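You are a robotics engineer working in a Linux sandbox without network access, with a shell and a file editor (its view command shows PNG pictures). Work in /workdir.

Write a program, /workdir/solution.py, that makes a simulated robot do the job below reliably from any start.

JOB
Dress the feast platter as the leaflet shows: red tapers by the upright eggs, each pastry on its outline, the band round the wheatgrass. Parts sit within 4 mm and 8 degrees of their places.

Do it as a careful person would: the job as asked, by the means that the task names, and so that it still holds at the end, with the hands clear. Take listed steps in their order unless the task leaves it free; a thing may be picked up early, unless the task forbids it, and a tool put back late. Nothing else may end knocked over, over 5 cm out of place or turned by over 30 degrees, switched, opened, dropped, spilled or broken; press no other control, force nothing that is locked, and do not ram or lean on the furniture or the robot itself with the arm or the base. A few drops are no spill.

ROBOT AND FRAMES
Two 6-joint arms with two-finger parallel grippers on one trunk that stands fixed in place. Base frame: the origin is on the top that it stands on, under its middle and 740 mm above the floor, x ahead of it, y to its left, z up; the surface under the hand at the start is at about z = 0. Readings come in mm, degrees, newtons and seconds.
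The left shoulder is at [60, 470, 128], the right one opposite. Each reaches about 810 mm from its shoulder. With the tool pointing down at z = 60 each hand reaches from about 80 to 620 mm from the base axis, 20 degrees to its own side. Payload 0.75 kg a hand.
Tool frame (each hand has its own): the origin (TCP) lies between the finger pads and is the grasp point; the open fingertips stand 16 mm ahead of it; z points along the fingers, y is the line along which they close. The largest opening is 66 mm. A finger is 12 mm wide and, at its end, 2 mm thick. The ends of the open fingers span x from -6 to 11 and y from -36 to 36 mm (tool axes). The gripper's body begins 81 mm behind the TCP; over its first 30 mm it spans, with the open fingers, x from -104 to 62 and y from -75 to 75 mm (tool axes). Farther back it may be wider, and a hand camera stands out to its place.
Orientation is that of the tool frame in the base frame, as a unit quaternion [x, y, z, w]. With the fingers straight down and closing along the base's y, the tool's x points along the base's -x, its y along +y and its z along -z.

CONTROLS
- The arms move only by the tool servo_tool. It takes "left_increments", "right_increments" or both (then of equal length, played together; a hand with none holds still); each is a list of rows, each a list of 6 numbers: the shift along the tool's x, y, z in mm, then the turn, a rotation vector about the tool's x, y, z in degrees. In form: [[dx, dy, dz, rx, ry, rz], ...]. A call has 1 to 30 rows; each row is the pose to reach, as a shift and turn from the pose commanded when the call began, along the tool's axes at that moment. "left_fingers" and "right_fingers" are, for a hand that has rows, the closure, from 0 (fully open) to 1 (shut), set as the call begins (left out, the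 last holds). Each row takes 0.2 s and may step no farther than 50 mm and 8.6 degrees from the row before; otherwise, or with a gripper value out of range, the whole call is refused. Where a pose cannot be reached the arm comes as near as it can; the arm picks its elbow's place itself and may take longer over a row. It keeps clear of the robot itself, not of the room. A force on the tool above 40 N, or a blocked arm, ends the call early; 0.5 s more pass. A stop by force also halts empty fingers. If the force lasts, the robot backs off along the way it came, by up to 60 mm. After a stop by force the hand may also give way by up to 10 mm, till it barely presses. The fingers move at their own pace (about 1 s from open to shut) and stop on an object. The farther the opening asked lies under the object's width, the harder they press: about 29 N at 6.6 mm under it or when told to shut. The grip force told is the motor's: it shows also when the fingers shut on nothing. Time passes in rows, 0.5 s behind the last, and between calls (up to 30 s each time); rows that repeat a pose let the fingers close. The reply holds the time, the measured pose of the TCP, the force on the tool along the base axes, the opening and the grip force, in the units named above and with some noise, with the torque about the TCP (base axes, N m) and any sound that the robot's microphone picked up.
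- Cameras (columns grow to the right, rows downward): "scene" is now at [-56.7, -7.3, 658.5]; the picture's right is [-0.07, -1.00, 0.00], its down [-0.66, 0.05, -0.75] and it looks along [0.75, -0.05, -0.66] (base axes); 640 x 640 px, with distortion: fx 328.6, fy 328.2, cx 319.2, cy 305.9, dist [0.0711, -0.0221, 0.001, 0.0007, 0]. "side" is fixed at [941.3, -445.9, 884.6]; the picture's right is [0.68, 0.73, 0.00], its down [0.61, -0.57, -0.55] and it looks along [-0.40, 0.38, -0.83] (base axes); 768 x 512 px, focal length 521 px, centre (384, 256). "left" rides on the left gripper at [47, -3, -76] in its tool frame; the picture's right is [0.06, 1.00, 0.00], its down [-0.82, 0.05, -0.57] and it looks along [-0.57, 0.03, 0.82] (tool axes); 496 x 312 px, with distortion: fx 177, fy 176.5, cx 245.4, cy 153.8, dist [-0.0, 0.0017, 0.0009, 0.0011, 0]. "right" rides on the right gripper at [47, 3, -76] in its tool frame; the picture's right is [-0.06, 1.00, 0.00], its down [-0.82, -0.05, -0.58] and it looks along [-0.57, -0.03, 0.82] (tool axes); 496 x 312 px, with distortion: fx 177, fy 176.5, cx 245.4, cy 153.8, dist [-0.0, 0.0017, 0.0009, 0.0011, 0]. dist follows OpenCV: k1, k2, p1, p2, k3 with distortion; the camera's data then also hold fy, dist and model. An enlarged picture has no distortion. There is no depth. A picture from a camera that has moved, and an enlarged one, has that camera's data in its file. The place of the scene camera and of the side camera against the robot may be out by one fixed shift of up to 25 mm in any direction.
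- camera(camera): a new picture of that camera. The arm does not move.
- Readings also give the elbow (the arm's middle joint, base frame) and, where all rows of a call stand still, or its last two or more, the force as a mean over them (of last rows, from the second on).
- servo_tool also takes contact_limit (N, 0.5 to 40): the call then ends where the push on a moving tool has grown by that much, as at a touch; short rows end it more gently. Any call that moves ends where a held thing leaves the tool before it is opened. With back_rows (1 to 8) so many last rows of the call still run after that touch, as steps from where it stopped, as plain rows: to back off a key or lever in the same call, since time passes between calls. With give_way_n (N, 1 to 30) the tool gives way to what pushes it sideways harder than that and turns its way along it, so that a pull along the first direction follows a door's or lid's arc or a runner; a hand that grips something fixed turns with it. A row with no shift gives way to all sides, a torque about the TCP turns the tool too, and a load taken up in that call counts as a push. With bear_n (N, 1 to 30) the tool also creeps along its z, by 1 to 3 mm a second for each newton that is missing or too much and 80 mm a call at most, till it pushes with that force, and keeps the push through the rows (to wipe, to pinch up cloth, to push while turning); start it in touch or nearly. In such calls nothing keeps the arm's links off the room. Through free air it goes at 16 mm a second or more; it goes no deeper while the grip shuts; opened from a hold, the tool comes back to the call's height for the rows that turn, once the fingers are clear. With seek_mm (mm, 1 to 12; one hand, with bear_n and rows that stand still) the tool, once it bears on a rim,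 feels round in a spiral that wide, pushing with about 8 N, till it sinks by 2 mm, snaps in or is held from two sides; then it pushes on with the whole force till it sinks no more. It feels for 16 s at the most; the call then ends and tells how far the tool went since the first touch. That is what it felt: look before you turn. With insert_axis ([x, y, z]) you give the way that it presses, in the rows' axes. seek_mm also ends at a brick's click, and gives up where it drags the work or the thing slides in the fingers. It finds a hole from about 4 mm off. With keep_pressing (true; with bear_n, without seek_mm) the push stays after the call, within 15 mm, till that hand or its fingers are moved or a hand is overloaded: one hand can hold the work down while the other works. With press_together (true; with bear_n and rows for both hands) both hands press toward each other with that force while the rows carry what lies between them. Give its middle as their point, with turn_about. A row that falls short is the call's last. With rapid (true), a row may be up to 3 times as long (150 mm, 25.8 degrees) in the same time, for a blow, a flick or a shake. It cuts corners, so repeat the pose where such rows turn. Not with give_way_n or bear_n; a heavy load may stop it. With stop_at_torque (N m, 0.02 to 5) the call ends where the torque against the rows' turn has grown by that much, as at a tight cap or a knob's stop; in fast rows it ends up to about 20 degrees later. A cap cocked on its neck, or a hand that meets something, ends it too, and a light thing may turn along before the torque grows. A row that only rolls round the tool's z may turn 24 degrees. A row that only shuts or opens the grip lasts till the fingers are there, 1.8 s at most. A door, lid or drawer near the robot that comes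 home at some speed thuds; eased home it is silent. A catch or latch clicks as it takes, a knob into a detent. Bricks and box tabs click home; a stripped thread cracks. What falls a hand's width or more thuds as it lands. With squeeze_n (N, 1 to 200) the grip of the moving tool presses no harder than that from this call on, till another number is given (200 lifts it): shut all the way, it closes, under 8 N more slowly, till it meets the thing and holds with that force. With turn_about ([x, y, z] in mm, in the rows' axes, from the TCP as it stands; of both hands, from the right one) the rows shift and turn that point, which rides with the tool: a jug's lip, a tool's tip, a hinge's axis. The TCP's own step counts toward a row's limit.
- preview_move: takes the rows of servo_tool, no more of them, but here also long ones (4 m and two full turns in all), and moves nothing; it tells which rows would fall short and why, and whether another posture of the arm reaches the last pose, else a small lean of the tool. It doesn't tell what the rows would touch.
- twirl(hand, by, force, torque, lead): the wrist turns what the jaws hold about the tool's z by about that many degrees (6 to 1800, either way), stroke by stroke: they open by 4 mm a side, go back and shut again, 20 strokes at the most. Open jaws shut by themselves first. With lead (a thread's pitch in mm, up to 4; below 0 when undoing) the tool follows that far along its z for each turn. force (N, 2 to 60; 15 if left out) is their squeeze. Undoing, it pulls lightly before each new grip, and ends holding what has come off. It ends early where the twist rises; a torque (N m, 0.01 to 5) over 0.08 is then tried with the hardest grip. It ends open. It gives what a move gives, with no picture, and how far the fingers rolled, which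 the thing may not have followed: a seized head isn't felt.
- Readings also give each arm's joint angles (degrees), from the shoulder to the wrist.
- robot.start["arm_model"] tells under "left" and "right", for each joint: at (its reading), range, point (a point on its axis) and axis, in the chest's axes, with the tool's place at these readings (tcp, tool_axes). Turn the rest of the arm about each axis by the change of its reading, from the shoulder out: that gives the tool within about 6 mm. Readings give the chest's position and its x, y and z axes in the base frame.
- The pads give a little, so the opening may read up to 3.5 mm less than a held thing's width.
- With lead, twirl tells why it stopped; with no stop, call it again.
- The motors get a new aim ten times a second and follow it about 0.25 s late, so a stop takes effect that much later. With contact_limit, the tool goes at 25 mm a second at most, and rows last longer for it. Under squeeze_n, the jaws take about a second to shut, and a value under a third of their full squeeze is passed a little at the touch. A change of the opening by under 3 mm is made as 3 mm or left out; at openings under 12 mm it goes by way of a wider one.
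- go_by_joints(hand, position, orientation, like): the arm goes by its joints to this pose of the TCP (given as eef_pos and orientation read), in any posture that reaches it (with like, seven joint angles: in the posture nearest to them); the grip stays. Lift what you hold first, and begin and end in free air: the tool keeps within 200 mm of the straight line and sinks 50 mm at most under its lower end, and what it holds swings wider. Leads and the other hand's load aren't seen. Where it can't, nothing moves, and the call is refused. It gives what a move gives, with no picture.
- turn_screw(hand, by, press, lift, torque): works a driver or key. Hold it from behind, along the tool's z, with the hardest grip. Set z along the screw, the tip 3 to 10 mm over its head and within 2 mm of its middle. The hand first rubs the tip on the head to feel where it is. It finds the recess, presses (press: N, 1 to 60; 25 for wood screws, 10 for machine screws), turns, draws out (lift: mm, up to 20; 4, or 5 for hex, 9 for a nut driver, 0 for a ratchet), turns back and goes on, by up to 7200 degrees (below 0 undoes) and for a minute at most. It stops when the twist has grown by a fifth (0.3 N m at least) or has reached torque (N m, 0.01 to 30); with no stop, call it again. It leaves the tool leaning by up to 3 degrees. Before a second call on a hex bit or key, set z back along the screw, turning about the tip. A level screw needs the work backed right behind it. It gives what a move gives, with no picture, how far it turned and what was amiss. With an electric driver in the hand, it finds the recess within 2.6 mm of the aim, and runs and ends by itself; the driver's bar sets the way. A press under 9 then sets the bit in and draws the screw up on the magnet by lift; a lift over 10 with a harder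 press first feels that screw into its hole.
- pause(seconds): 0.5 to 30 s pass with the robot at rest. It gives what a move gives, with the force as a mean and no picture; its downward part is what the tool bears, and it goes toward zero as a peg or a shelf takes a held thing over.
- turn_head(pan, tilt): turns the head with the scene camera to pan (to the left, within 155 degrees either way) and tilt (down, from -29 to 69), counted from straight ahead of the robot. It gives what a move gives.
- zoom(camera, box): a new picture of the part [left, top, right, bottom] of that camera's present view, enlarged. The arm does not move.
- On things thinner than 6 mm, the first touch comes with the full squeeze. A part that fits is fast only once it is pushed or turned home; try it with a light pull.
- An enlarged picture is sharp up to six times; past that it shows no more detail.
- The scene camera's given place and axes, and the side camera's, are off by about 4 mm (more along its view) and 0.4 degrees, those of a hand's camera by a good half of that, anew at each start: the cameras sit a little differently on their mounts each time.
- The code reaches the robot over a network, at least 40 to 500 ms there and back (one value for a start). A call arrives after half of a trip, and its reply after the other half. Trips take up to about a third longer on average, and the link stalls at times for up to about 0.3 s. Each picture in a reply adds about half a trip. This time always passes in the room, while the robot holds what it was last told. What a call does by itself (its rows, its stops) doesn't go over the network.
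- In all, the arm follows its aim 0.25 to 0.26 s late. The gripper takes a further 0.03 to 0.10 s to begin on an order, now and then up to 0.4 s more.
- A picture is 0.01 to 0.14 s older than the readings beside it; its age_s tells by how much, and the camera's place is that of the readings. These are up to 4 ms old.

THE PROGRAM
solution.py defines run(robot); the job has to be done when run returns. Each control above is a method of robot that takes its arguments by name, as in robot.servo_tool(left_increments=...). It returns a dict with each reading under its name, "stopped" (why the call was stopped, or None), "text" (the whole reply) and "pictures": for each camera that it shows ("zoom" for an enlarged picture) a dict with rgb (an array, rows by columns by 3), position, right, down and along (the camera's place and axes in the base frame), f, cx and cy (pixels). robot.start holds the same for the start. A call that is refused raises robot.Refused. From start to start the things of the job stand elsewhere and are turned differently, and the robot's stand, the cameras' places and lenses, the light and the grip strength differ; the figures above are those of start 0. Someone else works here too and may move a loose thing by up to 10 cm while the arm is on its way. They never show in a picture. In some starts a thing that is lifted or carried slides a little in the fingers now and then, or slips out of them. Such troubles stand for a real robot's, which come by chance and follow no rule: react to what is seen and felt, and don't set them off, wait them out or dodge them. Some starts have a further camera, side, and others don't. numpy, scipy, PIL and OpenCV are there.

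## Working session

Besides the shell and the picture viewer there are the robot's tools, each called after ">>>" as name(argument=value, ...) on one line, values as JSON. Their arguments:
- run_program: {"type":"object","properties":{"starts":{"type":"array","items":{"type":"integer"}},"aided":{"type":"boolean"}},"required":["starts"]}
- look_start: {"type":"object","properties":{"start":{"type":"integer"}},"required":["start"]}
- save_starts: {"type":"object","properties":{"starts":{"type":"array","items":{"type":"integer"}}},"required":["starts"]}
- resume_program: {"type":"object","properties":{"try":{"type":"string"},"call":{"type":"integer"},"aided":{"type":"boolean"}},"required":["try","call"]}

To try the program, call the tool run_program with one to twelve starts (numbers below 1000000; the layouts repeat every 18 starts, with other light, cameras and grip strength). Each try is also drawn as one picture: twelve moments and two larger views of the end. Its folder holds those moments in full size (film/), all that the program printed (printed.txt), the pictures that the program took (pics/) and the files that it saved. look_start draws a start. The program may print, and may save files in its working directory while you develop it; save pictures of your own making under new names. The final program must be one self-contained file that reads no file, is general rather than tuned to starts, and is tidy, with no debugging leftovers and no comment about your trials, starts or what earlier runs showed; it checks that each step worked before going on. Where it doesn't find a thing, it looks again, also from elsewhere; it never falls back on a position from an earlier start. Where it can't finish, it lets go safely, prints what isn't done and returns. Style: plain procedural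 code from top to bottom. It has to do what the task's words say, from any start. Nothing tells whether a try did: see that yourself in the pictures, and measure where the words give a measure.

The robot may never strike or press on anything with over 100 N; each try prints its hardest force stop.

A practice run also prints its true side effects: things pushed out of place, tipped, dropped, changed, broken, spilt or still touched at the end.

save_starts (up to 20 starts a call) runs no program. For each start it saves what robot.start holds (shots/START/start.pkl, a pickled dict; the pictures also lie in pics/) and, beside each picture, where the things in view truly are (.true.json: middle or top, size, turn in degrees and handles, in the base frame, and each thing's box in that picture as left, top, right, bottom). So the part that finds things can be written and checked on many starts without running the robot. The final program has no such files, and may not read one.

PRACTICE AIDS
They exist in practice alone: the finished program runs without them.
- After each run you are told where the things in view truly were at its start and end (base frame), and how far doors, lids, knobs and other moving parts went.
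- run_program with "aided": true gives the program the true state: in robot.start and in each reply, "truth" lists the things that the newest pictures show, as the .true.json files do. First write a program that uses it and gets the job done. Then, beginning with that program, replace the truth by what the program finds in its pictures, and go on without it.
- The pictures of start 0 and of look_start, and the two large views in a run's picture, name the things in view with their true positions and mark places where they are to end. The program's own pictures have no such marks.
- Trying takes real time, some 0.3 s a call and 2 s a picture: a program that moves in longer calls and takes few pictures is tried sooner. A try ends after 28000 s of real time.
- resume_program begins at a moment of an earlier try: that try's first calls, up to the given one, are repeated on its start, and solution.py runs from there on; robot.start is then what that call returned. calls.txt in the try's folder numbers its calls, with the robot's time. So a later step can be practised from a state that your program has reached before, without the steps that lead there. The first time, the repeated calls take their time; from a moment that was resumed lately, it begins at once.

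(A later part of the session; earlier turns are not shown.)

```bash
cd /workdir && cat src/p6_plan.py; cat dev/brief.sh dev/seg.sh; cat dev/hook_drop.py dev/modes.py
```

```text
# ---------------------------------------------------------------- choosing grips

def grip(point, yaw=0.0, pitch=0.0, roll=0.0):
    """A tool pose in a thing's own frame, with the pads about the point."""
    return frame(point) @ turn("z", yaw) @ turn("x", roll) @ turn("y", 180 + pitch) @ frame(-PAD)


def low_grips(place, yaws, tips, roll=0, cost=0.0, opening=44):
    """Grips on a flat thing, with their costs, that keep the fingertips so high above its base."""
    grips = []
    for yaw, pitch, roll in itertools.product(yaws, range(-60, 61, 5), range(-roll, roll + 1, 5)):
        dip = np.abs([np.cos(np.radians(pitch)), *np.sin(np.radians([pitch, roll]))]) @ [4, 6, opening / 2]
        grips.append((grip((*place, tips + dip), yaw, pitch, roll), cost + (roll / 9) ** 2))
    return grips


def skewed_grips(skews, tips, roll):
    """Grips on a shekerbura that are not square to its straight side."""
    return [one for skew in skews
            for one in low_grips((2.8 - skew ** 2 / 310, skew * abs(skew) / 515), (skew - 90, skew + 90), tips, roll,
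                                 2 + (skew / 22) ** 2, 44 + abs(skew) / 4)]


def lifting(grips):
    """Those skewed grips that do not press the shekerbura down and out of the fingers."""
    return [(pose, cost) for pose, cost in grips if pose[0, 2] > -0.14]


def side_grips(point, yaws):
    """Grips on a pastry's sides from all round."""
    return [(grip(point, yaw, pitch, roll), (roll / 9) ** 2)
            for yaw, pitch, roll in itertools.product(yaws, range(-180, 180, 6), range(-20, 21, 10))]


def face_grips(radius, yaws):
    """Grips on a pastry's top and base, so far from its middle."""
    flips = frame(PAD) @ turn("z", [0, 180]) @ frame(-PAD)
    return [(turn("z", yaw) @ grip((0, -radius, 10.4), 0, pitch, 90 + roll) @ flip, (roll / 9) ** 2)
            for yaw, pitch, roll, flip in itertools.product(yaws, range(-60, 61, 15), (-10, 0, 10), flips)]


def handling(grips, symmetry, squeeze=3, rise=35, heights=(23, 9, 1.5)):
    """Grips with their costs, the turns that leave the thing looking the same, and the squeeze in newtons.

    The empty hand comes and goes at the rise over the grip. The heights over its place are those at which
    the thing is carried, lined up and let go; they are low, so that a slip does little harm.
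    """
    return dict(grips=np.array([pose for pose, _ in grips]), costs=np.array([cost for _, cost in grips], float),
                spins=turn("z", np.arange(0, 360, symmetry)), squeeze=squeeze, rise=rise, carry=heights[0],
                stops=heights[1:])


TAPER_HANDLING = handling([(grip((0, 0, z), 0, pitch), z / 60 - 0.7)
                           for z in (42, 56, 70) for pitch in range(-60, 61, 10)]
                          + [(grip((way * min(2.9, 1.2 + abs(pitch - 90) / 13), 0, z), 0, way * pitch), cost)
                             for z, cost in ((24, 3), (42, 1.4), (56, 1.8), (70, 3))
                             for pitch in range(45, 136, 15) for way in (-1, 1)], 15, 9, 58, (58, 22, 4))
HANDLING = {
    "pot": handling([(grip((0, 0, 24), 0, pitch), 0) for pitch in range(-100, 101, 5)], 15, 9, 88, (28, 12, 3.5)),
    "band": handling(low_grips((0, 0), [0], 3.8)[2:-2], 15, 3, 80, (80, 69, 2.5)),
    "red taper": TAPER_HANDLING,
    "yellow taper": TAPER_HANDLING,
    "egg": handling([(grip((0, 0, 25.5), 0, pitch, roll), abs(roll) / 40) for roll in (0, -25, 25, -50, 50)
                     for pitch in range(-160, 161, 20 if roll else 5)], 15, 7, 45, (27, 16, 3)),
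    "pakhlava": handling(low_grips((0, 0), (-31, 31), 4.2, 20) + low_grips((0, 0), (-31, 31), 8.5, 10, 1)
                         + low_grips((0, 0), (-45, 45), 4.2, 15, 3), 180),
    "shekerbura": handling(low_grips((2.8, 0), (-90, 90), 4, 20) + low_grips((2.8, 0), (-90, 90), 8.5, 0, 1)
                           + lifting(skewed_grips((-30, -15, 15, 30), 4, 10)), 360),
    "overturned pakhlava": handling(side_grips((0, 0, 10), (-31, 31)), 180, heights=(23, 2)),
    "overturned shekerbura": handling(side_grips((2.8, 0, 6.5), (-90, 90)), 360, heights=(23, 2)),
    "upended pakhlava": handling(face_grips(12, (-90, -59, -30, 0, 30, 59)), 180, heights=(23, 2)),
    "upended shekerbura": handling(face_grips(7, range(0, 360, 45)), 360, heights=(23, 2)),
}
# The ways that a pastry can be tipped and still fall on its base, gentlest first: towards which side, and how far.
TUMBLES = {"pakhlava": ([(0, 0)], [(-59, 43), (59, 43)], [(-31, 58), (31, 58)]),
           "shekerbura": ([(0, 0)], [(side, 43) for side in range(0, 360, 90)], [(-90, 64), (90, 64)])}
TWISTS = {"pakhlava": handling(low_grips((0, 0), (-59, -45, -31, 31, 45, 59), 4, 20, 0, 54)
                               + low_grips((0, 0), (-59, -45, -31, 31, 45, 59), 11, 5, 1, 54), 180),
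          "shekerbura": handling(skewed_grips((-45, -30, 30, 45), 4, 15)
                                 + skewed_grips((-45, -30, 30, 45), 11, 5), 360)}


def awkwardness(hand, kind, tools, floor):
    """A cost for each tool pose, from its lean and from how near the joints come to their limits."""
    lean = angle_between(tools[..., :3, 2], [0, 0, -1])
    half = KINDS[kind]["width"] / 2 + 6.5
    corners = np.vstack([box((-2, 9), (-half, half), [16]), *BODY[:3]])
    possible = lean < (76 if kind in FALLEN else 63)
    possible[possible] = (tools[possible][:, 2, :3] @ corners.T).min(1) + (tools[..., 2, 3] - floor)[possible] > 0.5
    q = np.array([joints_for(hand, shift(z=z) @ tools[possible]) for z in (0, HANDLING[kind]["rise"])])
    margin = joint_margin(hand, q).min(0)
    strain = (lean[possible] / 35) ** 2 + 1.5 * ramp(margin, 10, 0) ** 2 + ramp(q[0, :, 2], 55, 26) ** 2
    cost = np.full(lean.shape, np.inf)
    cost[possible] = np.where(margin > 0, strain, np.inf)
    return cost


def crowding(hand, kind, pose, tool_pose, balls, slack=0.0, tumbles=False):
    """A cost for how tight it is round the fingers and how much they hide, and the opening that suits best."""
    own = placed_balls(kind, pose) - [0, 0, 0, slack]
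    close = np.vstack([near(balls, apply(tool_pose, [PAD, [0, 0, -140]]), 135)] + [own] * (not tumbles))
    swept = np.vstack([close - [0, 0, z, 0] for z in (0, 9, 20, 35)])
    cost, best = np.inf, 66.0
    for opening in np.unique(np.minimum(KINDS[kind]["width"] + np.array([8, 13, 19, 30]), 66)):
        room, height = hand_room(tool_pose, opening, swept)
        if room > 0.5 and height + 2 * slack > 0.5:
            tightness = 5 * ramp(room, 6, 0.5) ** 2 + 4 * ramp(height + slack, 4, 0.5) ** 2
            cost, best = min((cost, best), (tightness, opening))
    if arm_room(hand, joints_for(hand, tool_pose), balls) < 3:
        return np.inf, best
    covered = behind(WORLD["scene"][:3, 3], own[:, :3], gripper_bodies(tool_pose, KINDS[kind]["width"]))
    return cost + (3 if kind == "pot" else 0.8) * covered.mean() ** 2, best


def best_grip(hand, kind, poses, balls, way):
    """The cost, pose and opening of the best of these grips on a thing that goes through these poses."""
    holds = way["spins"] @ way["grips"][:, None]
    cost = np.max([awkwardness(hand, kind, pose @ holds, ground(pose[:3, 3], -20)) for pose in poses], 0)
    cost, holds, best = (cost + way["costs"][:, None]).ravel(), holds.reshape(-1, 4, 4), (np.inf, None, None)
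    for k in np.argsort(cost)[:80]:
        if cost[k] + 0.3 < best[0]:
            penalties, openings = zip(*[crowding(hand, kind, pose, pose @ holds[k], balls) for pose in poses])
            best = min(best, (cost[k] + max(penalties), holds[k], openings[0]), key=lambda one: one[0])
    return best


def ease(hand, kind, pose, balls):
    return best_grip(hand, kind, [pose], balls, HANDLING[kind])[0]


def free_spots(hand, kind, balls):
    """Resting poses on clear flat ground in easy reach, where a thing can be put down and taken anew."""
    x, y = np.meshgrid(np.arange(255, WORLD["edge"] - 100, 15), SIDE[hand] * np.arange(-505, -170, 15))
    spots = np.c_[x.ravel(), y.ravel(), np.zeros(x.size)]
    under = ground(spots[:, None] + circle(KINDS[kind]["radius"] + 8, 0, 16))
    spots = spots[(np.ptp(under, axis=1) == 0) & (under[:, 0] != FLOOR)]
    room = np.array([np.min(norm(balls[:, :2] - spot[:2], axis=1) - balls[:, 3]) for spot in spots])
    room -= KINDS[kind]["radius"]
    poses = []
    for distance in (400, 520):
        score = np.minimum(room, 45) - 0.2 * np.abs(norm((spots - SHOULDER[hand])[:, :2], axis=1) - distance)
        score -= 10 * (spots[:, 0] < 380) + 99 * (room <= 0)
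        if room[np.argmax(score)] > 0:
            poses += [resting(kind, frame(spots[np.argmax(score)] - middle_of(kind, way) * [1, 1, 0]) @ way)
                      for way in attitudes(kind, kind != "band")]
    return poses


def tumbling_poses(thing, spots):
    """Lists of poses over the spots in which to let a fallen pastry go; in the last it is tipped as it is now."""
    kind, attitude = thing["kind"], frame(rotation=thing["pose"][:3, :3])
    choices = [[turn("z", side) @ turn("y", tilt) @ turn("z", -side) for side, tilt in tumbles]
               for tumbles in TUMBLES[sort_of(kind)]] + [[attitude]]
    for k, ways in enumerate(choices):
        poses = [spot @ frame(-middle_of(kind, way)) @ way for spot in spots for way in ways]
        yield [shift(z=gap - height_over_ground(kind, pose)) @ pose for pose in poses for gap in (0, 8)[:1 + (k > 1)]]


def whim(shape):
    """Random costs that grow while nothing works, so that other ways get tried."""
    return np.random.default_rng(int(10 * WORLD["doubt"])).random(shape) * max(0, WORLD["doubt"] - 1)


def plan_move(hand, thing, goals):
    """The first move of the easiest way to one of the goals, by way of up to two free spots.

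    Gives the tool's pose and opening for taking the thing, unless it is held, and for putting it down.
    """
    kind, held, balls = thing["kind"], ARM[hand]["held"] is thing, obstacles(thing)
    grips, extra = HANDLING[kind]["grips"], HANDLING[kind]["costs"]
    if held:
        grips, extra = np.concatenate([grips, [inv(thing["in_hand"])]]), np.r_[extra, 0]
    poses = [thing["pose"], *goals, *free_spots(hand, kind, balls)]
    holds = HANDLING[kind]["spins"] @ grips[:, None]
    slack = 1.5 * held * (np.arange(len(grips)) == len(grips) - 1)
    cost = np.array([awkwardness(hand, kind, pose @ holds, ground(pose[:3, 3], -20) - 2 * slack[:, None])
                     for pose in poses])
    for k in range(1 + held * len(goals)):
        cost[k] += np.abs(joints_for(hand, poses[k] @ holds) - ARM[hand]["q"]).max(-1) / 200
    cost += whim(cost.shape[:2] + (1,))
    openings = {}
    if held:
        cost[0] = np.inf
        cost[0, -1, 0], openings[0, len(grips) - 1, 0] = 0, None
    arrived = np.where([0 < k <= len(goals) for k in range(len(poses))], 0, np.inf)
    least, detour = cost.min(2), 5 if held else 3
    for _ in range(1500):
        to_go = [arrived]
        for _ in range(2):
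            onward = np.min(least + to_go[-1][:, None], 0) + extra
            to_go.append(np.r_[np.inf, np.minimum(arrived, np.min(least + onward, 1) + detour)[1:]])
        chain, state = [], 0
        while arrived[state] > 0:
            total = least[state] + extra + least + to_go.pop()[:, None]
            after, g = np.unravel_index(np.argmin(total), total.shape)
            if total[after, g] == np.inf:
                return None
            chain += [(s, g, np.argmin(cost[s, g])) for s in (state, after)]
            state = after
        unchecked = [step for step in chain if step not in openings]
        if not unchecked:
            start, end = (poses[s] @ holds[g, m] for s, g, m in chain[:2])
            return dict(take=start, opening=openings[chain[0]], put=end, release=openings[chain[1]],
                        goal=poses[chain[1][0]])
        for s, g, m in unchecked:
            penalty, openings[s, g, m] = crowding(hand, kind, poses[s], poses[s] @ holds[g, m], balls, slack[g],
                                                  kind in FALLEN and 0 < s <= len(goals))
            cost[s, g, m] += penalty
            least[s, g] = cost[s, g].min()
    return None


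def jammed(kind, pose, balls):
    """How many mm a thing at this pose reaches into the side of a board or into another thing."""
    points = apply(pose, KINDS[kind]["body"])
    in_board = sum(np.any(points[:, 2] < ground(points, -inward) - 3) for inward in range(20))
    return max(in_board, sunk_in(kind, pose, balls).max())


def plan_twist(hand, thing):
    """A way to turn a pastry that cannot be lifted as it lies, if there is one; it turns less than the hand does."""
    kind, pose, balls = thing["kind"], thing["pose"], obstacles(thing)
    way, best = TWISTS.get(sort_of(kind)), (np.inf, None)
    if way is None:
        return None
    level = frame(middle_of(kind, pose)) @ turn("z", heading(pose[:3, 0])) @ frame(-KINDS[kind]["middle"])
    way = dict(way, grips=inv(pose) @ level @ way["grips"], costs=way["costs"] + whim(len(way["costs"])))
    for angle, ahead in itertools.product((-55, 55, -35, 35), (-12, 0)):
        poses = [shift(ahead * share) @ spun(kind, pose, [angle * share])[0] for share in (0, 0.65, 1)]
        jam = max(jammed(kind, one, balls) for one in poses) - jammed(kind, pose, balls)
        if jam > 16:
            continue
        cost, hold, opening = best_grip(hand, kind, poses, balls, way)
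        after = shift(*poses[1][:2, 3], float(ground(poses[1][:3, 3]))) @ turn("z", heading(poses[1][:3, 0]))
        cost += jam / 2 + min(ease(hand, kind, after, balls), 12) - abs(angle) / 30
        if cost < best[0]:
            best = (cost, dict(take=pose @ hold, path=[one @ hold for one in poses], opening=opening))
    return best[1]


# ---------------------------------------------------------------- the leaflet's design

STEPS = (("pot",), ("band",), ("red taper", "yellow taper"), ("egg",), ("pakhlava",), ("shekerbura",))
PATIENCE = 8
SLOTS = {kind: [turn("z", angle) @ shift(radius, 0, height) for angle in angles] for kind, radius, height, angles in (
    ("pot", 0, 0, [0]), ("band", 0, SEATS["band", "pot"][0], [0]), ("red taper", 65, 0, range(60, 360, 120)),
    ("yellow taper", 65, 0, range(0, 360, 120)), ("egg", 122, SEATS["egg", "ring"][0], range(60, 360, 120)),
    ("pakhlava", 122, 0, range(30, 360, 60)), ("shekerbura", 122, 0, range(0, 360, 120)))}


def twin(kind, goal, pose):
    """Of the poses that look the same as the goal, the one nearest to the pose."""
    between = (inv(goal) @ pose)[:2, :2]
    yaw = np.degrees(np.arctan2(between[1, 0] - between[0, 1], between[0, 0] + between[1, 1]))
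    return goal @ turn("z", yaw - (wrap(yaw, 360 / len(HANDLING[kind]["spins"])) if kind in PASTRIES else 0))


def misplacement(kind, pose, goal):
    """How many mm and degrees a thing is from the goal."""
    goal = twin(kind, goal, pose)
    return norm(middle_of(kind, pose) - middle_of(kind, goal)), norm(to_row(inv(goal) @ pose)[3:])


def fills(thing, slot):
    """Whether the thing is in the slot; a pastry is judged more strictly until it has once been seen to be."""
    distance, angle = misplacement(thing["kind"], thing["pose"], WORLD["platter"] @ slot)
    return distance < (4 if thing["kind"] not in PASTRIES else 3.3 if thing.get("seated") else 2.7) and angle < 6


def in_place(thing):
    return any(fills(thing, slot) for slot in SLOTS.get(thing["kind"], ()))


def open_slots(kinds):
    return [(kind, slot) for kind in kinds for slot in SLOTS.get(kind, ())
            if not any(thing["kind"] == kind and fills(thing, slot) for thing in WORLD["things"])]


def next_step():
    """The kinds of the first step that is neither done nor given up."""
    return next((kinds for kinds in STEPS if open_slots(kinds) and kinds not in WORLD["abandoned"]), ())
#!/bin/sh
# brief.sh RUN : condensed log
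grep -E "TWIST|DROP|admit|LOOK|ADVANCE|stroke|PRINT|TEXT|SLID|STOPPED|SOUND|False|None$|END|final 0|lower .* (False)" /workdir/runs/$1/log.txt | cut -c1-170
#!/bin/sh
# seg.sh RUN FROM TO : log lines between two call numbers
awk -v a=$2 -v b=$3 '$1+0>=a && $1+0<=b' /workdir/runs/$1/log.txt | sed -E 's/(survey missing [^|]*)\|.*(.{70})$/\1|..\2/; s/ +/ /g; s/; the commanded pose is now the measured one//' | cut -c1-${4:-190}

_D=dict(quota={},rng=None,p=0)
_drive=drive
def drive(robot,paths,free=True,**k):
    h=list(paths)[0]; t=ARM[h]['held']; P=paths[h]
    if t is not None and len(paths)==1 and len(P)>2 and _D['quota'].get(t['kind'][-5:],0)>0 and _D["rng"].random()<_D["p"]*min(2,len(P)/12):
        _D['quota'][t['kind'][-5:]]-=1; n=int(_D['rng'].integers(2,len(P)))
        st=_drive(robot,{h:P[:n]},free,**k)
        if st: return st
        log('DROP',t['kind'],(tool(h)@t['in_hand'])[:3,3],'row',n,len(P))
        fingers(robot,{h:min(66,ARM[h]['gap']+8)},rows=4); fingers(robot,{h:0},rows=6)
        ARM[h]['sent']=ARM[h]['sent']
        return 'the held thing left the tool'
    return _drive(robot,paths,free,**k)
_take_stock=take_stock
def take_stock(robot):
    _take_stock(robot); L=_layout(robot); skip,quota,p=_MODES.get(L,((),{},0))
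    WORLD['abandoned']=[STEPS[k] for k in skip]; _D.update(quota=dict(quota),p=p,rng=np.random.default_rng(int(abs(robot.start['pictures']['scene']['position'][0])*100)))
    log('LAYOUT',L,skip,quota)
_R=lambda **q:((4,5),q,0.3)
_P=((0,1,2),dict(hlava=4,rbura=3),0.35)
_MODES={0:_R(pot=1,taper=2,egg=2),3:_R(band=2,taper=2,egg=1),7:_R(band=1,taper=3,egg=1),11:_R(band=1,taper=1,egg=2),14:_P,17:_P,6:_P,15:_P,1:_P,4:_P}
```

```bash
cd /workdir && sh dev/brief.sh 033_start385 | head -70
```

```text
  63/ 37  120s ADVANCE ('pot',) doubt 0.0
  86/ 45  161s ADVANCE ('band',) doubt 0.0
  96/ 48  183s DROP band [ 465.6 -218.   121.9] row 6 25
  97/ 48  186s SOUND ['heard: thud']
  98/ 48  192s PRINT Trouble: the band slipped out
 100/ 48  194s  LOOK forget band [ 465.6 -218.2  121.9]
 108/ 52  204s LOOK hunt band [ 465.4 -217.3  130.3]
 116/ 56  220s  LOOK fit [ 465.8 -218.3   19.1] a 0.59 w 4 tilt 1 h 0.1  err [-0.1 -0.2  0.1] tilt 1/0
 116/ 56  220s LOOK result True ('band', np.False_)
 121/ 61  220s ADVANCE ('band',) doubt 1.0
 148/ 72  274s ADVANCE ('red taper', 'yellow taper') doubt 0.0
 158/ 75  295s DROP yellow taper [451.9 -98.   69.3] row 9 13
 160/ 75  300s PRINT Trouble: the yellow taper slipped out
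 162/ 75  303s  LOOK forget yellow taper [452.  -97.8  69.2]
 170/ 79  313s LOOK hunt yellow taper [450.7 -97.  112.9]
 178/ 83  331s  LOOK fit [451.4 -97.1  48.7] a 0.66 w 4 tilt 1 h -0.1  err [ 0.5 -0.1 -1.3] tilt 1/1
 178/ 83  331s LOOK result True ('yellow taper', np.False_)
 183/ 88  331s ADVANCE ('red taper', 'yellow taper') doubt 1.0
 205/ 95  374s   lower 22 False [0.5 0.4 4.1] 0.2 deg
 223/103  396s ADVANCE ('red taper', 'yellow taper') doubt 0.0
 230/104  413s DROP red taper [ 343.8 -242.5   40.1] row 4 8
 232/104  417s PRINT Trouble: a move was stopped: the held thing left the tool
 235/104  424s SOUND ['heard: crash, crash']
 235/104  424s DROP red taper [ 498.4 -423.3   54.5] row 15 19
 237/104  429s PRINT Trouble: the red taper slipped out
 237/104  429s  LOOK forget red taper [ 498.8 -420.8   54.6]
 245/108  436s LOOK hunt red taper [ 498.7 -421.    98.4]
 253/112  451s  LOOK fit [ 523.4 -379.5   15.9] a 0.72 w 4 tilt 90 h 0.1  err [-0.5 -0.5 -0.1] tilt 90/90
 261/116  470s  LOOK fit [ 523.8 -379.6   15.8] a 0.72 w 4 tilt 90 h -0.0  err [-0.1 -0.6 -0.2] tilt 90/90
 261/116  470s LOOK result True ('red taper', np.False_)
 263/118  470s  LOOK forget red taper [ 394.9 -317.8   10. ]
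 263/118  470s  LOOK forget red taper [ 341.9 -392.5   10. ]
 263/118  470s  LOOK forget yellow taper [ 393.9 -391.5   10. ]
 263/118  470s  LOOK forget yellow taper [ 341.3 -317.3   10. ]
 263/118  470s  LOOK forget egg [ 623.9 -217.    26.1]
 263/118  470s  LOOK forget egg [ 642.8 -361.9    0. ]
 263/118  470s  LOOK forget egg [ 556.8 -317.5   13.3]
 266/121  470s  admit red taper [ 500. -429.   10.] yaw -1 tilt 0 a 0.82
 266/121  470s  admit red taper [ 458.9 -511.5   10. ] yaw 0 tilt 0 a 0.75
 266/121  470s  admit yellow taper [ 508.9 -502.3   10. ] yaw -5 tilt 0 a 0.83
 266/121  470s  admit yellow taper [ 446.4 -435.2   10. ] yaw -4 tilt 0 a 0.83
 266/121  470s  admit egg [ 659.9 -406.8   13.3] yaw -7 tilt 1 a 0.98
 276/131  470s LOOK hunt egg [ 556.9 -317.7   40.3]
 284/135  521s  LOOK fit [ 452.9 -421.7  108. ] a 0.00 w 0 tilt 14 h 70.3 
 284/135  521s LOOK result False 
 284/135  521s LOOK hunt egg [ 571.9 -260.     0. ]
 292/139  543s  LOOK fit [ 469.7 -366.   112.6] a 0.00 w 0 tilt 144 h 78.1 
 292/139  543s LOOK result False 
 292/139  543s LOOK hunt egg [ 571.9 -460.     0. ]
 300/143  565s  LOOK fit [ 508.  -562.1   88.1] a 0.00 w 0 tilt 88 h 63.1 
 300/143  565s LOOK result False 
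 300/143  565s LOOK hunt egg [ 371.9 -260.     0. ]
 308/147  587s  LOOK fit [ 267.9 -364.    92. ] a 0.00 w 0 tilt 0 h 65.0 
 308/147  587s LOOK result False 
 308/147  587s LOOK hunt egg [ 642.7 -361.9   27. ]
 316/151  609s  LOOK fit [ 538.7 -465.9  108. ] a 0.00 w 0 tilt 154 h 72.4 
 316/151  609s LOOK result False 
 316/151  609s LOOK hunt egg [ 571.9 -460.     0. ]
 324/155  630s  LOOK fit [ 486.2 -544.4  116.4] a 0.00 w 0 tilt 84 h 85.9 
 324/155  630s LOOK result False 
 324/155  630s LOOK hunt egg [ 571.9 -260.     0. ]
 332/159  652s  LOOK fit [ 469.7 -366.   112.6] a 0.00 w 0 tilt 144 h 78.1 
 332/159  652s LOOK result False 
 332/159  652s LOOK hunt egg [ 371.9 -460.     0. ]
 340/163  670s  LOOK fit [ 300.3 -535.2   73.1] a 0.16 w 1 tilt 44 h 47.9 
 340/163  670s LOOK result False 
 340/163  670s LOOK hunt egg [ 650.2 -218.4   20.2]
 348/167  692s  LOOK fit [ 525.4 -131.8   68.7] a 0.18 w 1 tilt 78 h 42.6 
 348/167  692s LOOK result False 
 348/167  692s LOOK hunt egg [ 571.9 -260.     0. ]
```

```bash
cd /workdir && sh dev/seg.sh 033_start385 223 240; cat src/p4_move.py
```

```text
 223/103 396s survey missing {} | pot 0.6/1 ban 1.1/0 yel 0.7/1
 223/103 396s ADVANCE ('red taper', 'yellow taper') doubt 0.0
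 223/103 396s plan red taper [ 341.8 -242.5 10. ] lean 10 10 open 31 31 final 1 [416.9 4.6 5. ]
 225/104 402s inspect change [ 0.1 -0.5 0. -0. -0.2 -3.2] err [-0.3 0.1 -1.2] tilt 0/0
 225/104 402s plan red taper [ 341.9 -243. 10. ] lean 10 10 open 31 31 final 1 [416.9 4.6 5. ]
 227/104 406s settle [ 0.7 -0.3 -1.2] n 0 F [0.9 0.4 3.8]
 228/104 408s settle [ 0.2 -0.1 -1.2] n 0 F [0.3 1.5 3.2]
 229/104 411s fingers {'right': (0.0, 11.0, 12.8)}
 230/104 413s DROP red taper [ 343.8 -242.5 40.1] row 4 8
 231/104 415s fingers {'right': (19.0, 18.9, 0.1)}
 232/104 417s fingers {'right': (0.0, 11.0, 12.2)}
 232/104 417s PRINT Trouble: a move was stopped: the held thing left the tool
 234/104 420s fingers {'right': (0.0, 11.0, 12.2)}
 234/104 420s plan red taper [ 341.9 -243. 10. ] lean 10 10 open None 25 final 1 [ 465. -490. 0.]
 234/104 420s route 19 rows top 108
 235/104 424s SOUND ['heard: crash, crash']
 235/104 424s DROP red taper [ 498.4 -423.3 54.5] row 15 19
 236/104 426s fingers {'right': (19.2, 18.9, 0.0)}
 237/104 429s fingers {'right': (0.0, 0.0, 11.5)}
 237/104 429s PRINT Trouble: the red taper slipped out
 237/104 429s LOOK forget red taper [ 498.8 -420.8 54.6]
 238/104 431s fingers {'right': (10.0, 10.1, 0.0)}


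# ---------------------------------------------------------------- keeping clear

def faces(corners):
    return np.unique(ConvexHull(corners).equations.round(3), axis=0)


PAD = np.array([3.0, 0, 12])
FINGER = np.vstack([box(xs, ys, [z]) for z, xs, ys in (
    (16, (-2, 9), (0, 2.5)), (-20, (-15, 17), (3.3, 18.5)), (-50, (-27, 29), (6, 27.5)), (-81, (-24, 24), (6, 29)))])
BODY = [box((-38, 32), (-75, 75), (-104, -80)), box((-114, -38), (-23, 23), (-141, -91)),
        box((32, 62), (-14, 14), (-94, -71)), box((-42, 26), (-30, 30), (-225, -104))]
FINGER_FACES, BODY_FACES = faces(FINGER), [faces(part) for part in BODY]
FOREARM_FACES = faces(box((-42, 42), (-42, 42), (-35, 335)))
FINGER_EDGES = np.vstack([FINGER[:4] + (FINGER[4:8] - FINGER[:4]) * t for t in np.linspace(0, 1, 7)] + [FINGER[8:]])


def distance_to(points, planes):
    """Distance from a convex body, below nought inside it."""
    return np.max(points @ planes[:, :3].T + planes[:, 3], -1)


def gripper_bodies(pose, gap):
    return ([FINGER_FACES @ inv(pose @ np.diag([1, side, 1, 1]) @ shift(y=gap / 2)) for side in (1, -1)]
            + [planes @ inv(pose) for planes in BODY_FACES])


def arm_bodies(camera):
    """Faces of the parts of the arms that may be in this camera's way."""
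    if camera != "scene":
        return gripper_bodies(tool(camera), ARM[camera]["gap"])[:2]
    bodies = []
    for hand in HANDS:
        elbow = ARM[hand]["base"] @ links(hand, ARM[hand]["q"] + ARM[hand]["offsets"])[2]
        bodies += gripper_bodies(tool(hand), ARM[hand]["gap"]) + [FOREARM_FACES @ inv(elbow)]
    return bodies


def near(balls, points, reach):
    low, high = points.min(0) - reach, points.max(0) + reach
    return balls[np.all((balls[:, :3] + balls[:, 3:] > low) & (balls[:, :3] - balls[:, 3:] < high), 1)]


def hand_room(pose, opening, balls):
    """Least distance from the gripper to the balls, and its least height above the ground."""
    local = (balls[:, :3] - pose[:3, 3]) @ pose[:3, :3]
    close = (np.abs(local[:, 1]) < 100 + balls[:, 3]) & (np.abs(local[:, 0] + 25) < 115 + balls[:, 3])
    local, radius = local[close], balls[close, 3]
    low = local[:, 2] > -105 - radius
    folded = np.c_[local[low, 0], np.abs(local[low, 1]) - opening / 2, local[low, 2]]
    room = np.min(distance_to(folded, FINGER_FACES) - radius[low], initial=25)
    high = local[:, 2] < -45 + radius
    for planes in BODY_FACES:
        room = np.min(distance_to(local[high], planes) - radius[high] - 2, initial=room)
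    edge = FINGER_EDGES + [0, opening / 2, 0]
    points = apply(pose, np.vstack([edge, edge * [1, -1, 1], *BODY]))
    return room, np.min(points[:, 2] - ground(points, 3))


def arm_room(hand, q, balls):
    """Least distance from the upper arm, elbow and forearm to the balls."""
    parts = [ARM[hand]["base"] @ link for link in links(hand, q + ARM[hand]["offsets"])]
    spine = np.vstack([apply(parts[1], [[0, 0, z] for z in (180, 240, 300)]),
                       apply(parts[2], [[0, 0, z] for z in range(0, 301, 30)])])
    balls = near(balls, spine, 70)
    return np.min(norm(spine[:, None] - balls[:, :3], axis=-1) - balls[:, 3] - 45, initial=25)


def load_room(pose, load, balls):
    """Least distance from a carried thing, given as balls in the tool frame, to the balls and the ground."""
    centres = apply(pose, load[:, :3])
    balls = near(balls, centres, 25 + load[:, 3].max())
    gaps = norm(centres[:, None] - balls[:, :3], axis=-1) - balls[:, 3] - load[:, 3:]
    return min(np.min(gaps, initial=25), np.min(centres[:, 2] - load[:, 3] - ground(centres, 8)))


def room_at(hand, q, opening, balls, load=None):
    pose = tool_at(hand, q)
    room = min(*hand_room(pose, opening, balls), arm_room(hand, q, balls) + 6)
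    return room if load is None else min(room, load_room(pose, load, balls))


def within_reach(hand, pose):
    """The pose, drawn towards the shoulder as far as needed to keep the elbow bent."""
    for _ in range(60):
        q = joints_for(hand, pose)
        if min(q[2], q[2] + ARM[hand]["offsets"][2]) > JOINT_LOW[2] - 2:
            break
        wrist = pose[:3, 3] - HAND_LENGTH * pose[:3, 2] - SHOULDER[hand]
        pose = frame(-2 * unit(wrist * [1, 1, 0])) @ pose
    return pose


def lifted(hand, pose, height):
    return within_reach(hand, shift(z=max(0.0, height - pose[2, 3])) @ pose)


def swing(hand, start, end, height, pace, bow):
    """Postures of an eased move by the joints, the tool kept at or above the height and bowed to one side."""
    a, b = joints_for(hand, start), joints_for(hand, end)
    steps = tool_at(hand, a + (b - a) * np.linspace(0, 1, 9)[:, None])
    steps = np.array([to_row(inv(p) @ q) for p, q in zip(steps, steps[1:])])
    count = 1 + int(11 * max(norm(steps[:, :3], axis=1).max() / pace, norm(steps[:, 3:], axis=1).max() / 7.5)
                    + 2 * abs(bow) / pace)
    shares, aside = np.arange(1, count + 1) / count, bow * unit(np.cross([0, 0, 1], end[:3, 3] - start[:3, 3]))
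    path = []
    for share in shares - 0.06 * np.sin(2 * np.pi * shares):
        plain = a + (b - a) * share
        bowed = frame(aside * np.sin(np.pi * share ** 1.5)) @ tool_at(hand, plain)
        raised = joints_for(hand, lifted(hand, bowed, height))
        path.append(allowed(raised if np.abs(raised - plain).max() < 40 else plain))
    return path


def route(hand, goal, opening, balls, load):
    """Up, across and down to the goal, no higher than needed; nothing where no way is clear.

    A load goes round things rather than over them.
    """
    start, (pace, worth_of_room) = tool(hand), (40, 12) if load is None else (30, 4)
    ends = min(room_at(hand, q, opening, balls, load) for q in (ARM[hand]["q"], joints_for(hand, goal)))
    ways = itertools.product(np.arange(min(start[2, 3], goal[2, 3]), 330, 12 if load is None else 5), (12, 7),
                             [0] if load is None else (0, -35, 35, -70, 70, -105, 105))
    for height, needed, bow in sorted(ways, key=lambda way: way[0] - worth_of_room * way[1] + abs(way[2]) / 9):
        above, over = lifted(hand, start, height), lifted(hand, goal, height)
        rise = line(hand, start, above, 20) if height > start[2, 3] + 1 else []
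        across = swing(hand, above, over, height, pace, bow)
        sink = line(hand, over, goal, 15) if height > goal[2, 3] + 1 else []
        corners = [ARM[hand]["q"], *rise][-1:] + across
        finer = [(a + b) / 2 for a, b in zip(corners, across)] + across
        if (np.abs(np.diff(corners, axis=0)).max() < (16 if bow else 90)
                and all(room_at(hand, q, opening, balls, load) > needed for q in finer)
                and all(room_at(hand, q, opening, balls, load) > min(ends - 2, 4) for q in rise + sink)):
            return rise + rise[-1:] + across + across[-1:] * bool(sink) + sink
    return None


def travel(robot, hand, goal, opening=None, must=True):
    """Take the hand, with what it holds, to the goal by a clear way."""
    arm = ARM[hand]
    options = {} if opening is None else {hand + "_fingers": closure(opening)}
    for _ in range(3):
        held = arm["held"]
        load = None if held is None else placed_balls(held["kind"], held["in_hand"])
        path = route(hand, goal, max(arm["gap"], opening or 0), obstacles(), load)
        if path is None:
            break
        stopped = drive(robot, {hand: path}, **options)
        if not stopped:
            return True
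        if held is not None and ("held thing" in stopped or not holding(hand)):
            raise Trouble(f"the {held['kind']} slipped out")
        anchor(robot, hand)
    if must:
        raise Trouble(f"the {hand} hand found no clear way")
    return False
```

```bash
cd /workdir && sed -n 150,297p src/p1_base.py
```

```text
def tool(hand):
    return tool_at(hand, ARM[hand]["q"])


# ---------------------------------------------------------------- moving soft joints

FRICTION = np.array([0.15, 0.78, 0.43, 0.2, 0.17, 0.14])
SAG = np.array([0, 1.15, 0.3, 0.55, 0.22, 0])


def reading_pose(reply, hand):
    return frame(reply[hand + "_eef_pos"], Rotation.from_quat(reply[hand + "_orientation"]).as_matrix())


def note(reply):
    for hand in HANDS:
        ARM[hand].update(q=link_angles(hand, reading_pose(reply, hand)), gap=reply[hand + "_finger_gap"],
                         angles=np.delete(reply[hand + "_joint angles"], 2))
    return reply


def lag_terms(hand, q, way):
    """Per joint: a constant, its share of the weight and its direction of travel."""
    parts = links(hand, q)
    weights = {1: ((20, 0, 206), 0.8), 2: ((0, 0, 170), 0.8), 5: ((-15, 0, 55), 0.85)}
    load = np.zeros(6)
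    for joint, axis in ((1, parts[1][:3, 1]), (2, parts[2][:3, 1]), (3, SIDE[hand] * parts[3][:3, 2]),
                        (4, parts[4][:3, 1])):
        for link, (centre, mass) in weights.items():
            if link >= joint:
                lever = apply(parts[link], centre) - parts[joint][:3, 3]
                load[joint] += np.cross(lever, [0, 0, -mass]) @ axis
    return np.c_[np.ones(6), load / [1, 850, 400, 50, 50, 1], way]


def learn_lag(hand, aim, way):
    """Update the model of how far each joint comes to rest from its command."""
    arm = ARM[hand]
    terms = lag_terms(hand, arm["q"], way)
    for j in np.nonzero(way)[0]:
        surprise = aim[j] - arm["q"][j] - terms[j] @ arm["lag"][j]
        spread = arm["lag_spread"][j] + np.diag([0.015, 0.005, 0.005]) ** 2
        gain = spread @ terms[j] / (terms[j] @ spread @ terms[j] + (0.1 + 0.3 * FRICTION[j]) ** 2)
        arm["lag"][j] += gain * np.clip(surprise, -1, 1)
        arm["lag_spread"][j] = spread - np.outer(gain, terms[j] @ spread)


def anchor(robot, hand):
    """Tell the arm a pose outright, so that later increments count from a known command."""
    arm = ARM[hand]
    arm["sent"] = links(hand, arm["q"] + np.sum(lag_terms(hand, arm["q"], np.zeros(6)) * arm["lag"], 1))[-1]
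    note(robot.go_by_joints(hand=hand, position=arm["sent"][:3, 3].tolist(),
                            orientation=Rotation.from_matrix(arm["sent"][:3, :3]).as_quat().tolist(),
                            like=np.insert(arm["angles"], 2, 0).tolist()))


def commands(hand, path):
    """Poses to command so that the joints follow the path in spite of sag and friction."""
    arm = ARM[hand]
    rest, way, poses = arm["q"].copy(), np.zeros(6), []
    for q in path:
        moving = np.abs(q - rest) > 0.04
        way, rest = np.where(moving, np.sign(q - rest), way), np.where(moving, q, rest)
        aim = q + np.sum(lag_terms(hand, q, way) * arm["lag"], 1)
        poses.append(links(hand, allowed(aim))[-1])
    travelled = np.abs(path[-1] - [arm["q"], *path][max(0, len(path) - 4)]) > 0.5
    return poses, aim, way * travelled


def send(robot, poses, **options):
    """Command a list of poses for each hand, together; returns why it stopped, if it did."""
    rows = {hand: [ARM[hand]["sent"]] for hand in poses}
    for k in range(max(map(len, poses.values())) + 1):
        steps = {hand: to_row(inv(rows[hand][-1]) @ poses[hand][min(k, len(poses[hand]) - 1)]) for hand in poses}
        pieces = 1 + int(max(max(norm(step[:3]) / 48, norm(step[3:]) / 8.4) for step in steps.values()))
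        for hand in poses:
            rows[hand] += [rows[hand][-1] @ from_row(steps[hand] * (n + 1) / pieces) for n in range(pieces)]
    for first in range(1, len(rows[hand]), 30):
        batch = {hand: rows[hand][first:first + 30] for hand in poses}
        reply = note(robot.servo_tool(**options, **{
            hand + "_increments": [to_row(inv(ARM[hand]["sent"]) @ pose).tolist() for pose in batch[hand]]
            for hand in poses}))
        for hand in poses:
            ARM[hand]["sent"] = reading_pose(reply, hand) if reply["stopped"] else batch[hand][-1]
        if reply["stopped"]:
            return reply["stopped"]
        for hand in poses:
            if np.abs(link_angles(hand, ARM[hand]["sent"]) - ARM[hand]["q"])[:3].max() > 7:
                anchor(robot, hand)
                return "the arm fell short"
    return None


def drive(robot, paths, free=True, **options):
    """Follow a list of joint postures with each hand; returns why it stopped, if it did."""
    plans = {hand: commands(hand, path) for hand, path in paths.items()}
    stopped = send(robot, {hand: plans[hand][0] for hand in paths}, **options)
    if free and not stopped:
        for hand in paths:
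            learn_lag(hand, *plans[hand][1:])
    return stopped


def line(hand, start, end, pace, spin=5.0):
    """Joint postures along a straight move, at most pace mm and spin degrees a row."""
    step = to_row(inv(start) @ end)
    count = 1 + int(max(norm(step[:3]) / pace, norm(step[3:]) / spin))
    return [allowed(joints_for(hand, start @ from_row(step * (k + 1) / count))) for k in range(count)]


def settle(robot, hand, pose, point=(0, 0, 0), sideways=0.8, upright=1.3, tries=5):
    """Trim the tool till a point on it is where the pose puts it; returns the error that is left.

    Small errors are taken up by elbow and wrist, which stick less than the shoulder.
    """
    arm = ARM[hand]
    for count in range(tries + 1):
        def misfit(change):
            now = tool_at(hand, arm["q"] + change)
            return np.r_[apply(now, point) - apply(pose, point), to_row(inv(pose) @ now)[3:] * [0.3, 0.3, 1]]
        error, slope = jacobian(misfit, 6)
        blocked = count > 2 and norm(error[:3]) > 9
        there = norm(error[:2]) < sideways and abs(error[2]) < upright and norm(error[3:]) < 1
        if count == tries or blocked or there:
            return error[:3]
        used = np.arange(6) >= (0 if norm(error[:3]) > 5 or norm(error[3:5]) > 0.6 else 2)
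        change = np.zeros(6)
        change[used] = -np.linalg.lstsq(slope[:, used], error, rcond=None)[0]
        way = np.sign(change) * (np.abs(change) > 0.05)
        middle = np.sum(lag_terms(hand, arm["q"], np.zeros(6)) * arm["lag"], 1)
        pull = link_angles(hand, arm["sent"]) - arm["q"] - middle
        friction = np.maximum(arm["lag"][:, 2], FRICTION)
        pull = np.where(way == 0, 0.5 * pull, way * np.clip(way * pull, 0.5 * friction, 1.6 * friction))
        stopped = send(robot, {hand: [links(hand, allowed(arm["q"] + middle + pull + 0.8 * change))[-1]]})
        if stopped:
            raise Trouble(f"the {hand} hand was stopped: {stopped}")


def closure(gap):
    return float(np.clip(1 - gap / 66, 0, 1))


def fingers(robot, gaps, squeeze=None, rows=5):
    """Set the opening of one or both hands while the arms stand still."""
    options = {} if squeeze is None else {"squeeze_n": squeeze}
    for hand, gap in gaps.items():
        options.update({hand + "_increments": [[0.0] * 6] * rows, hand + "_fingers": closure(gap)})
    return note(robot.servo_tool(**options))["stopped"]
```

```bash
cd /workdir && sh dev/brief.sh 033_start389 | head -60 | cut -c1-150
```

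```text
  62/ 36  120s ADVANCE ('pot',) doubt 0.0
  87/ 44  178s ADVANCE ('band',) doubt 0.0
  97/ 47  201s DROP band [541.    7.2 113.8] row 17 18
  99/ 47  208s PRINT Trouble: the band slipped out
 101/ 47  211s  LOOK forget band [541.    5.9 112.7]
 109/ 51  221s LOOK hunt band [541.1   6.2 121.2]
 117/ 55  239s  LOOK fit [442.6 112.1  52.6] a 0.01 w 0 tilt 77 h 18.2 
 117/ 55  239s LOOK result False 
 132/ 70  239s LOOK hunt band [541.1   6.2 121.2]
 140/ 74  280s  LOOK fit [442.2 113.6  52.6] a 0.01 w 0 tilt 77 h 18.2 
 140/ 74  280s LOOK result False 
 140/ 74  280s LOOK hunt band [619.1 -60.    0. ]
 148/ 78  305s  LOOK fit [ 515.8 -147.4   29.2] a 0.16 w 1 tilt 72 h -1.7 
 148/ 78  305s LOOK result False 
 148/ 78  305s LOOK hunt band [419.1 -60.    0. ]
 157/ 82  336s  LOOK fit [525.  -15.4  97.3] a 0.34 w 1 tilt 90 h 64.0 
 165/ 86  361s  LOOK fit [570.2  28.2  91.2] a 0.01 w 0 tilt 34 h 63.5 
 165/ 86  361s LOOK result False 
 165/ 86  361s LOOK hunt band [619.1 140.    0. ]
 173/ 90  384s  LOOK fit [541.   29.3  95.4] a 0.00 w 0 tilt 40 h 65.7 
 173/ 90  384s LOOK result False 
 173/ 90  384s ADVANCE ('band',) doubt 1.0
 173/ 90  384s PRINT Trouble: the band was not found
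 193/108  396s ADVANCE ('band',) doubt 2.0
 193/108  396s LOOK hunt band [ 497.9 -307.     0. ]
 201/112  432s  LOOK fit [ 397.9 -411.    92. ] a 0.00 w 0 tilt 81 h 52.8 
 201/112  432s LOOK result False 
 201/112  432s LOOK hunt band [ 419.1 -260.     0. ]
 209/116  455s  LOOK fit [ 315.1 -364.   104. ] a 0.00 w 0 tilt 0 h 95.5 
 209/116  455s LOOK result False 
 209/116  455s LOOK hunt band [ 619.1 -260.     0. ]
 217/120  479s  LOOK fit [ 528.3 -363.8  109.2] a 0.00 w 0 tilt 42 h 74.0 
 217/120  479s LOOK result False 
 217/120  479s LOOK hunt band [ 419.1 -460.     0. ]
 225/124  500s  LOOK fit [ 346.1 -558.2   50.8] a 0.14 w 1 tilt 79 h 21.4 
 225/124  500s LOOK result False 
 225/124  500s LOOK hunt band [ 619.1 -460.     0. ]
 233/128  522s  LOOK fit [ 515.1 -564.   108. ] a 0.00 w 0 tilt 41 h 83.1 
 233/128  522s LOOK result False 
 233/128  522s LOOK hunt band [419.1 -60.    0. ]
 242/132  552s  LOOK fit [523.8 -18.   98.4] a 0.31 w 1 tilt 88 h 64.9 
 250/136  579s  LOOK fit [583.8  27.6  80.9] a 0.01 w 0 tilt 34 h 53.0 
 250/136  579s LOOK result False 
 250/136  579s LOOK hunt band [619.1 -60.    0. ]
 258/140  604s  LOOK fit [537.6 -20.5  76.6] a 0.33 w 1 tilt 52 h 44.1 
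 266/144  630s  LOOK fit [572.   27.4  94.1] a 0.02 w 0 tilt 40 h 64.4 
 266/144  630s LOOK result False 
 266/144  630s LOOK hunt band [419.1 140.    0. ]
 274/148  654s  LOOK fit [315.1 244.  108. ] a 0.00 w 0 tilt 77 h 78.6 
 274/148  654s LOOK result False 
 274/148  654s LOOK hunt band [619.1 140.    0. ]
 282/152  677s  LOOK fit [539.7  31.3  95.7] a 0.00 w 0 tilt 25 h 71.0 
 282/152  677s LOOK result False 
 282/152  677s PRINT Trouble: the band was not found
 302/170  688s ADVANCE ('band',) doubt 3.0
 302/170  688s LOOK hunt band [ 497.9 -307.     0. ]
 310/174  724s  LOOK fit [ 397.9 -411.    92. ] a 0.00 w 0 tilt 81 h 52.8 
 310/174  724s LOOK result False 
 310/174  724s LOOK hunt band [ 419.1 -260.     0. ]
 318/178  747s  LOOK fit [ 315.1 -364.   104. ] a 0.00 w 0 tilt 0 h 95.5 
```

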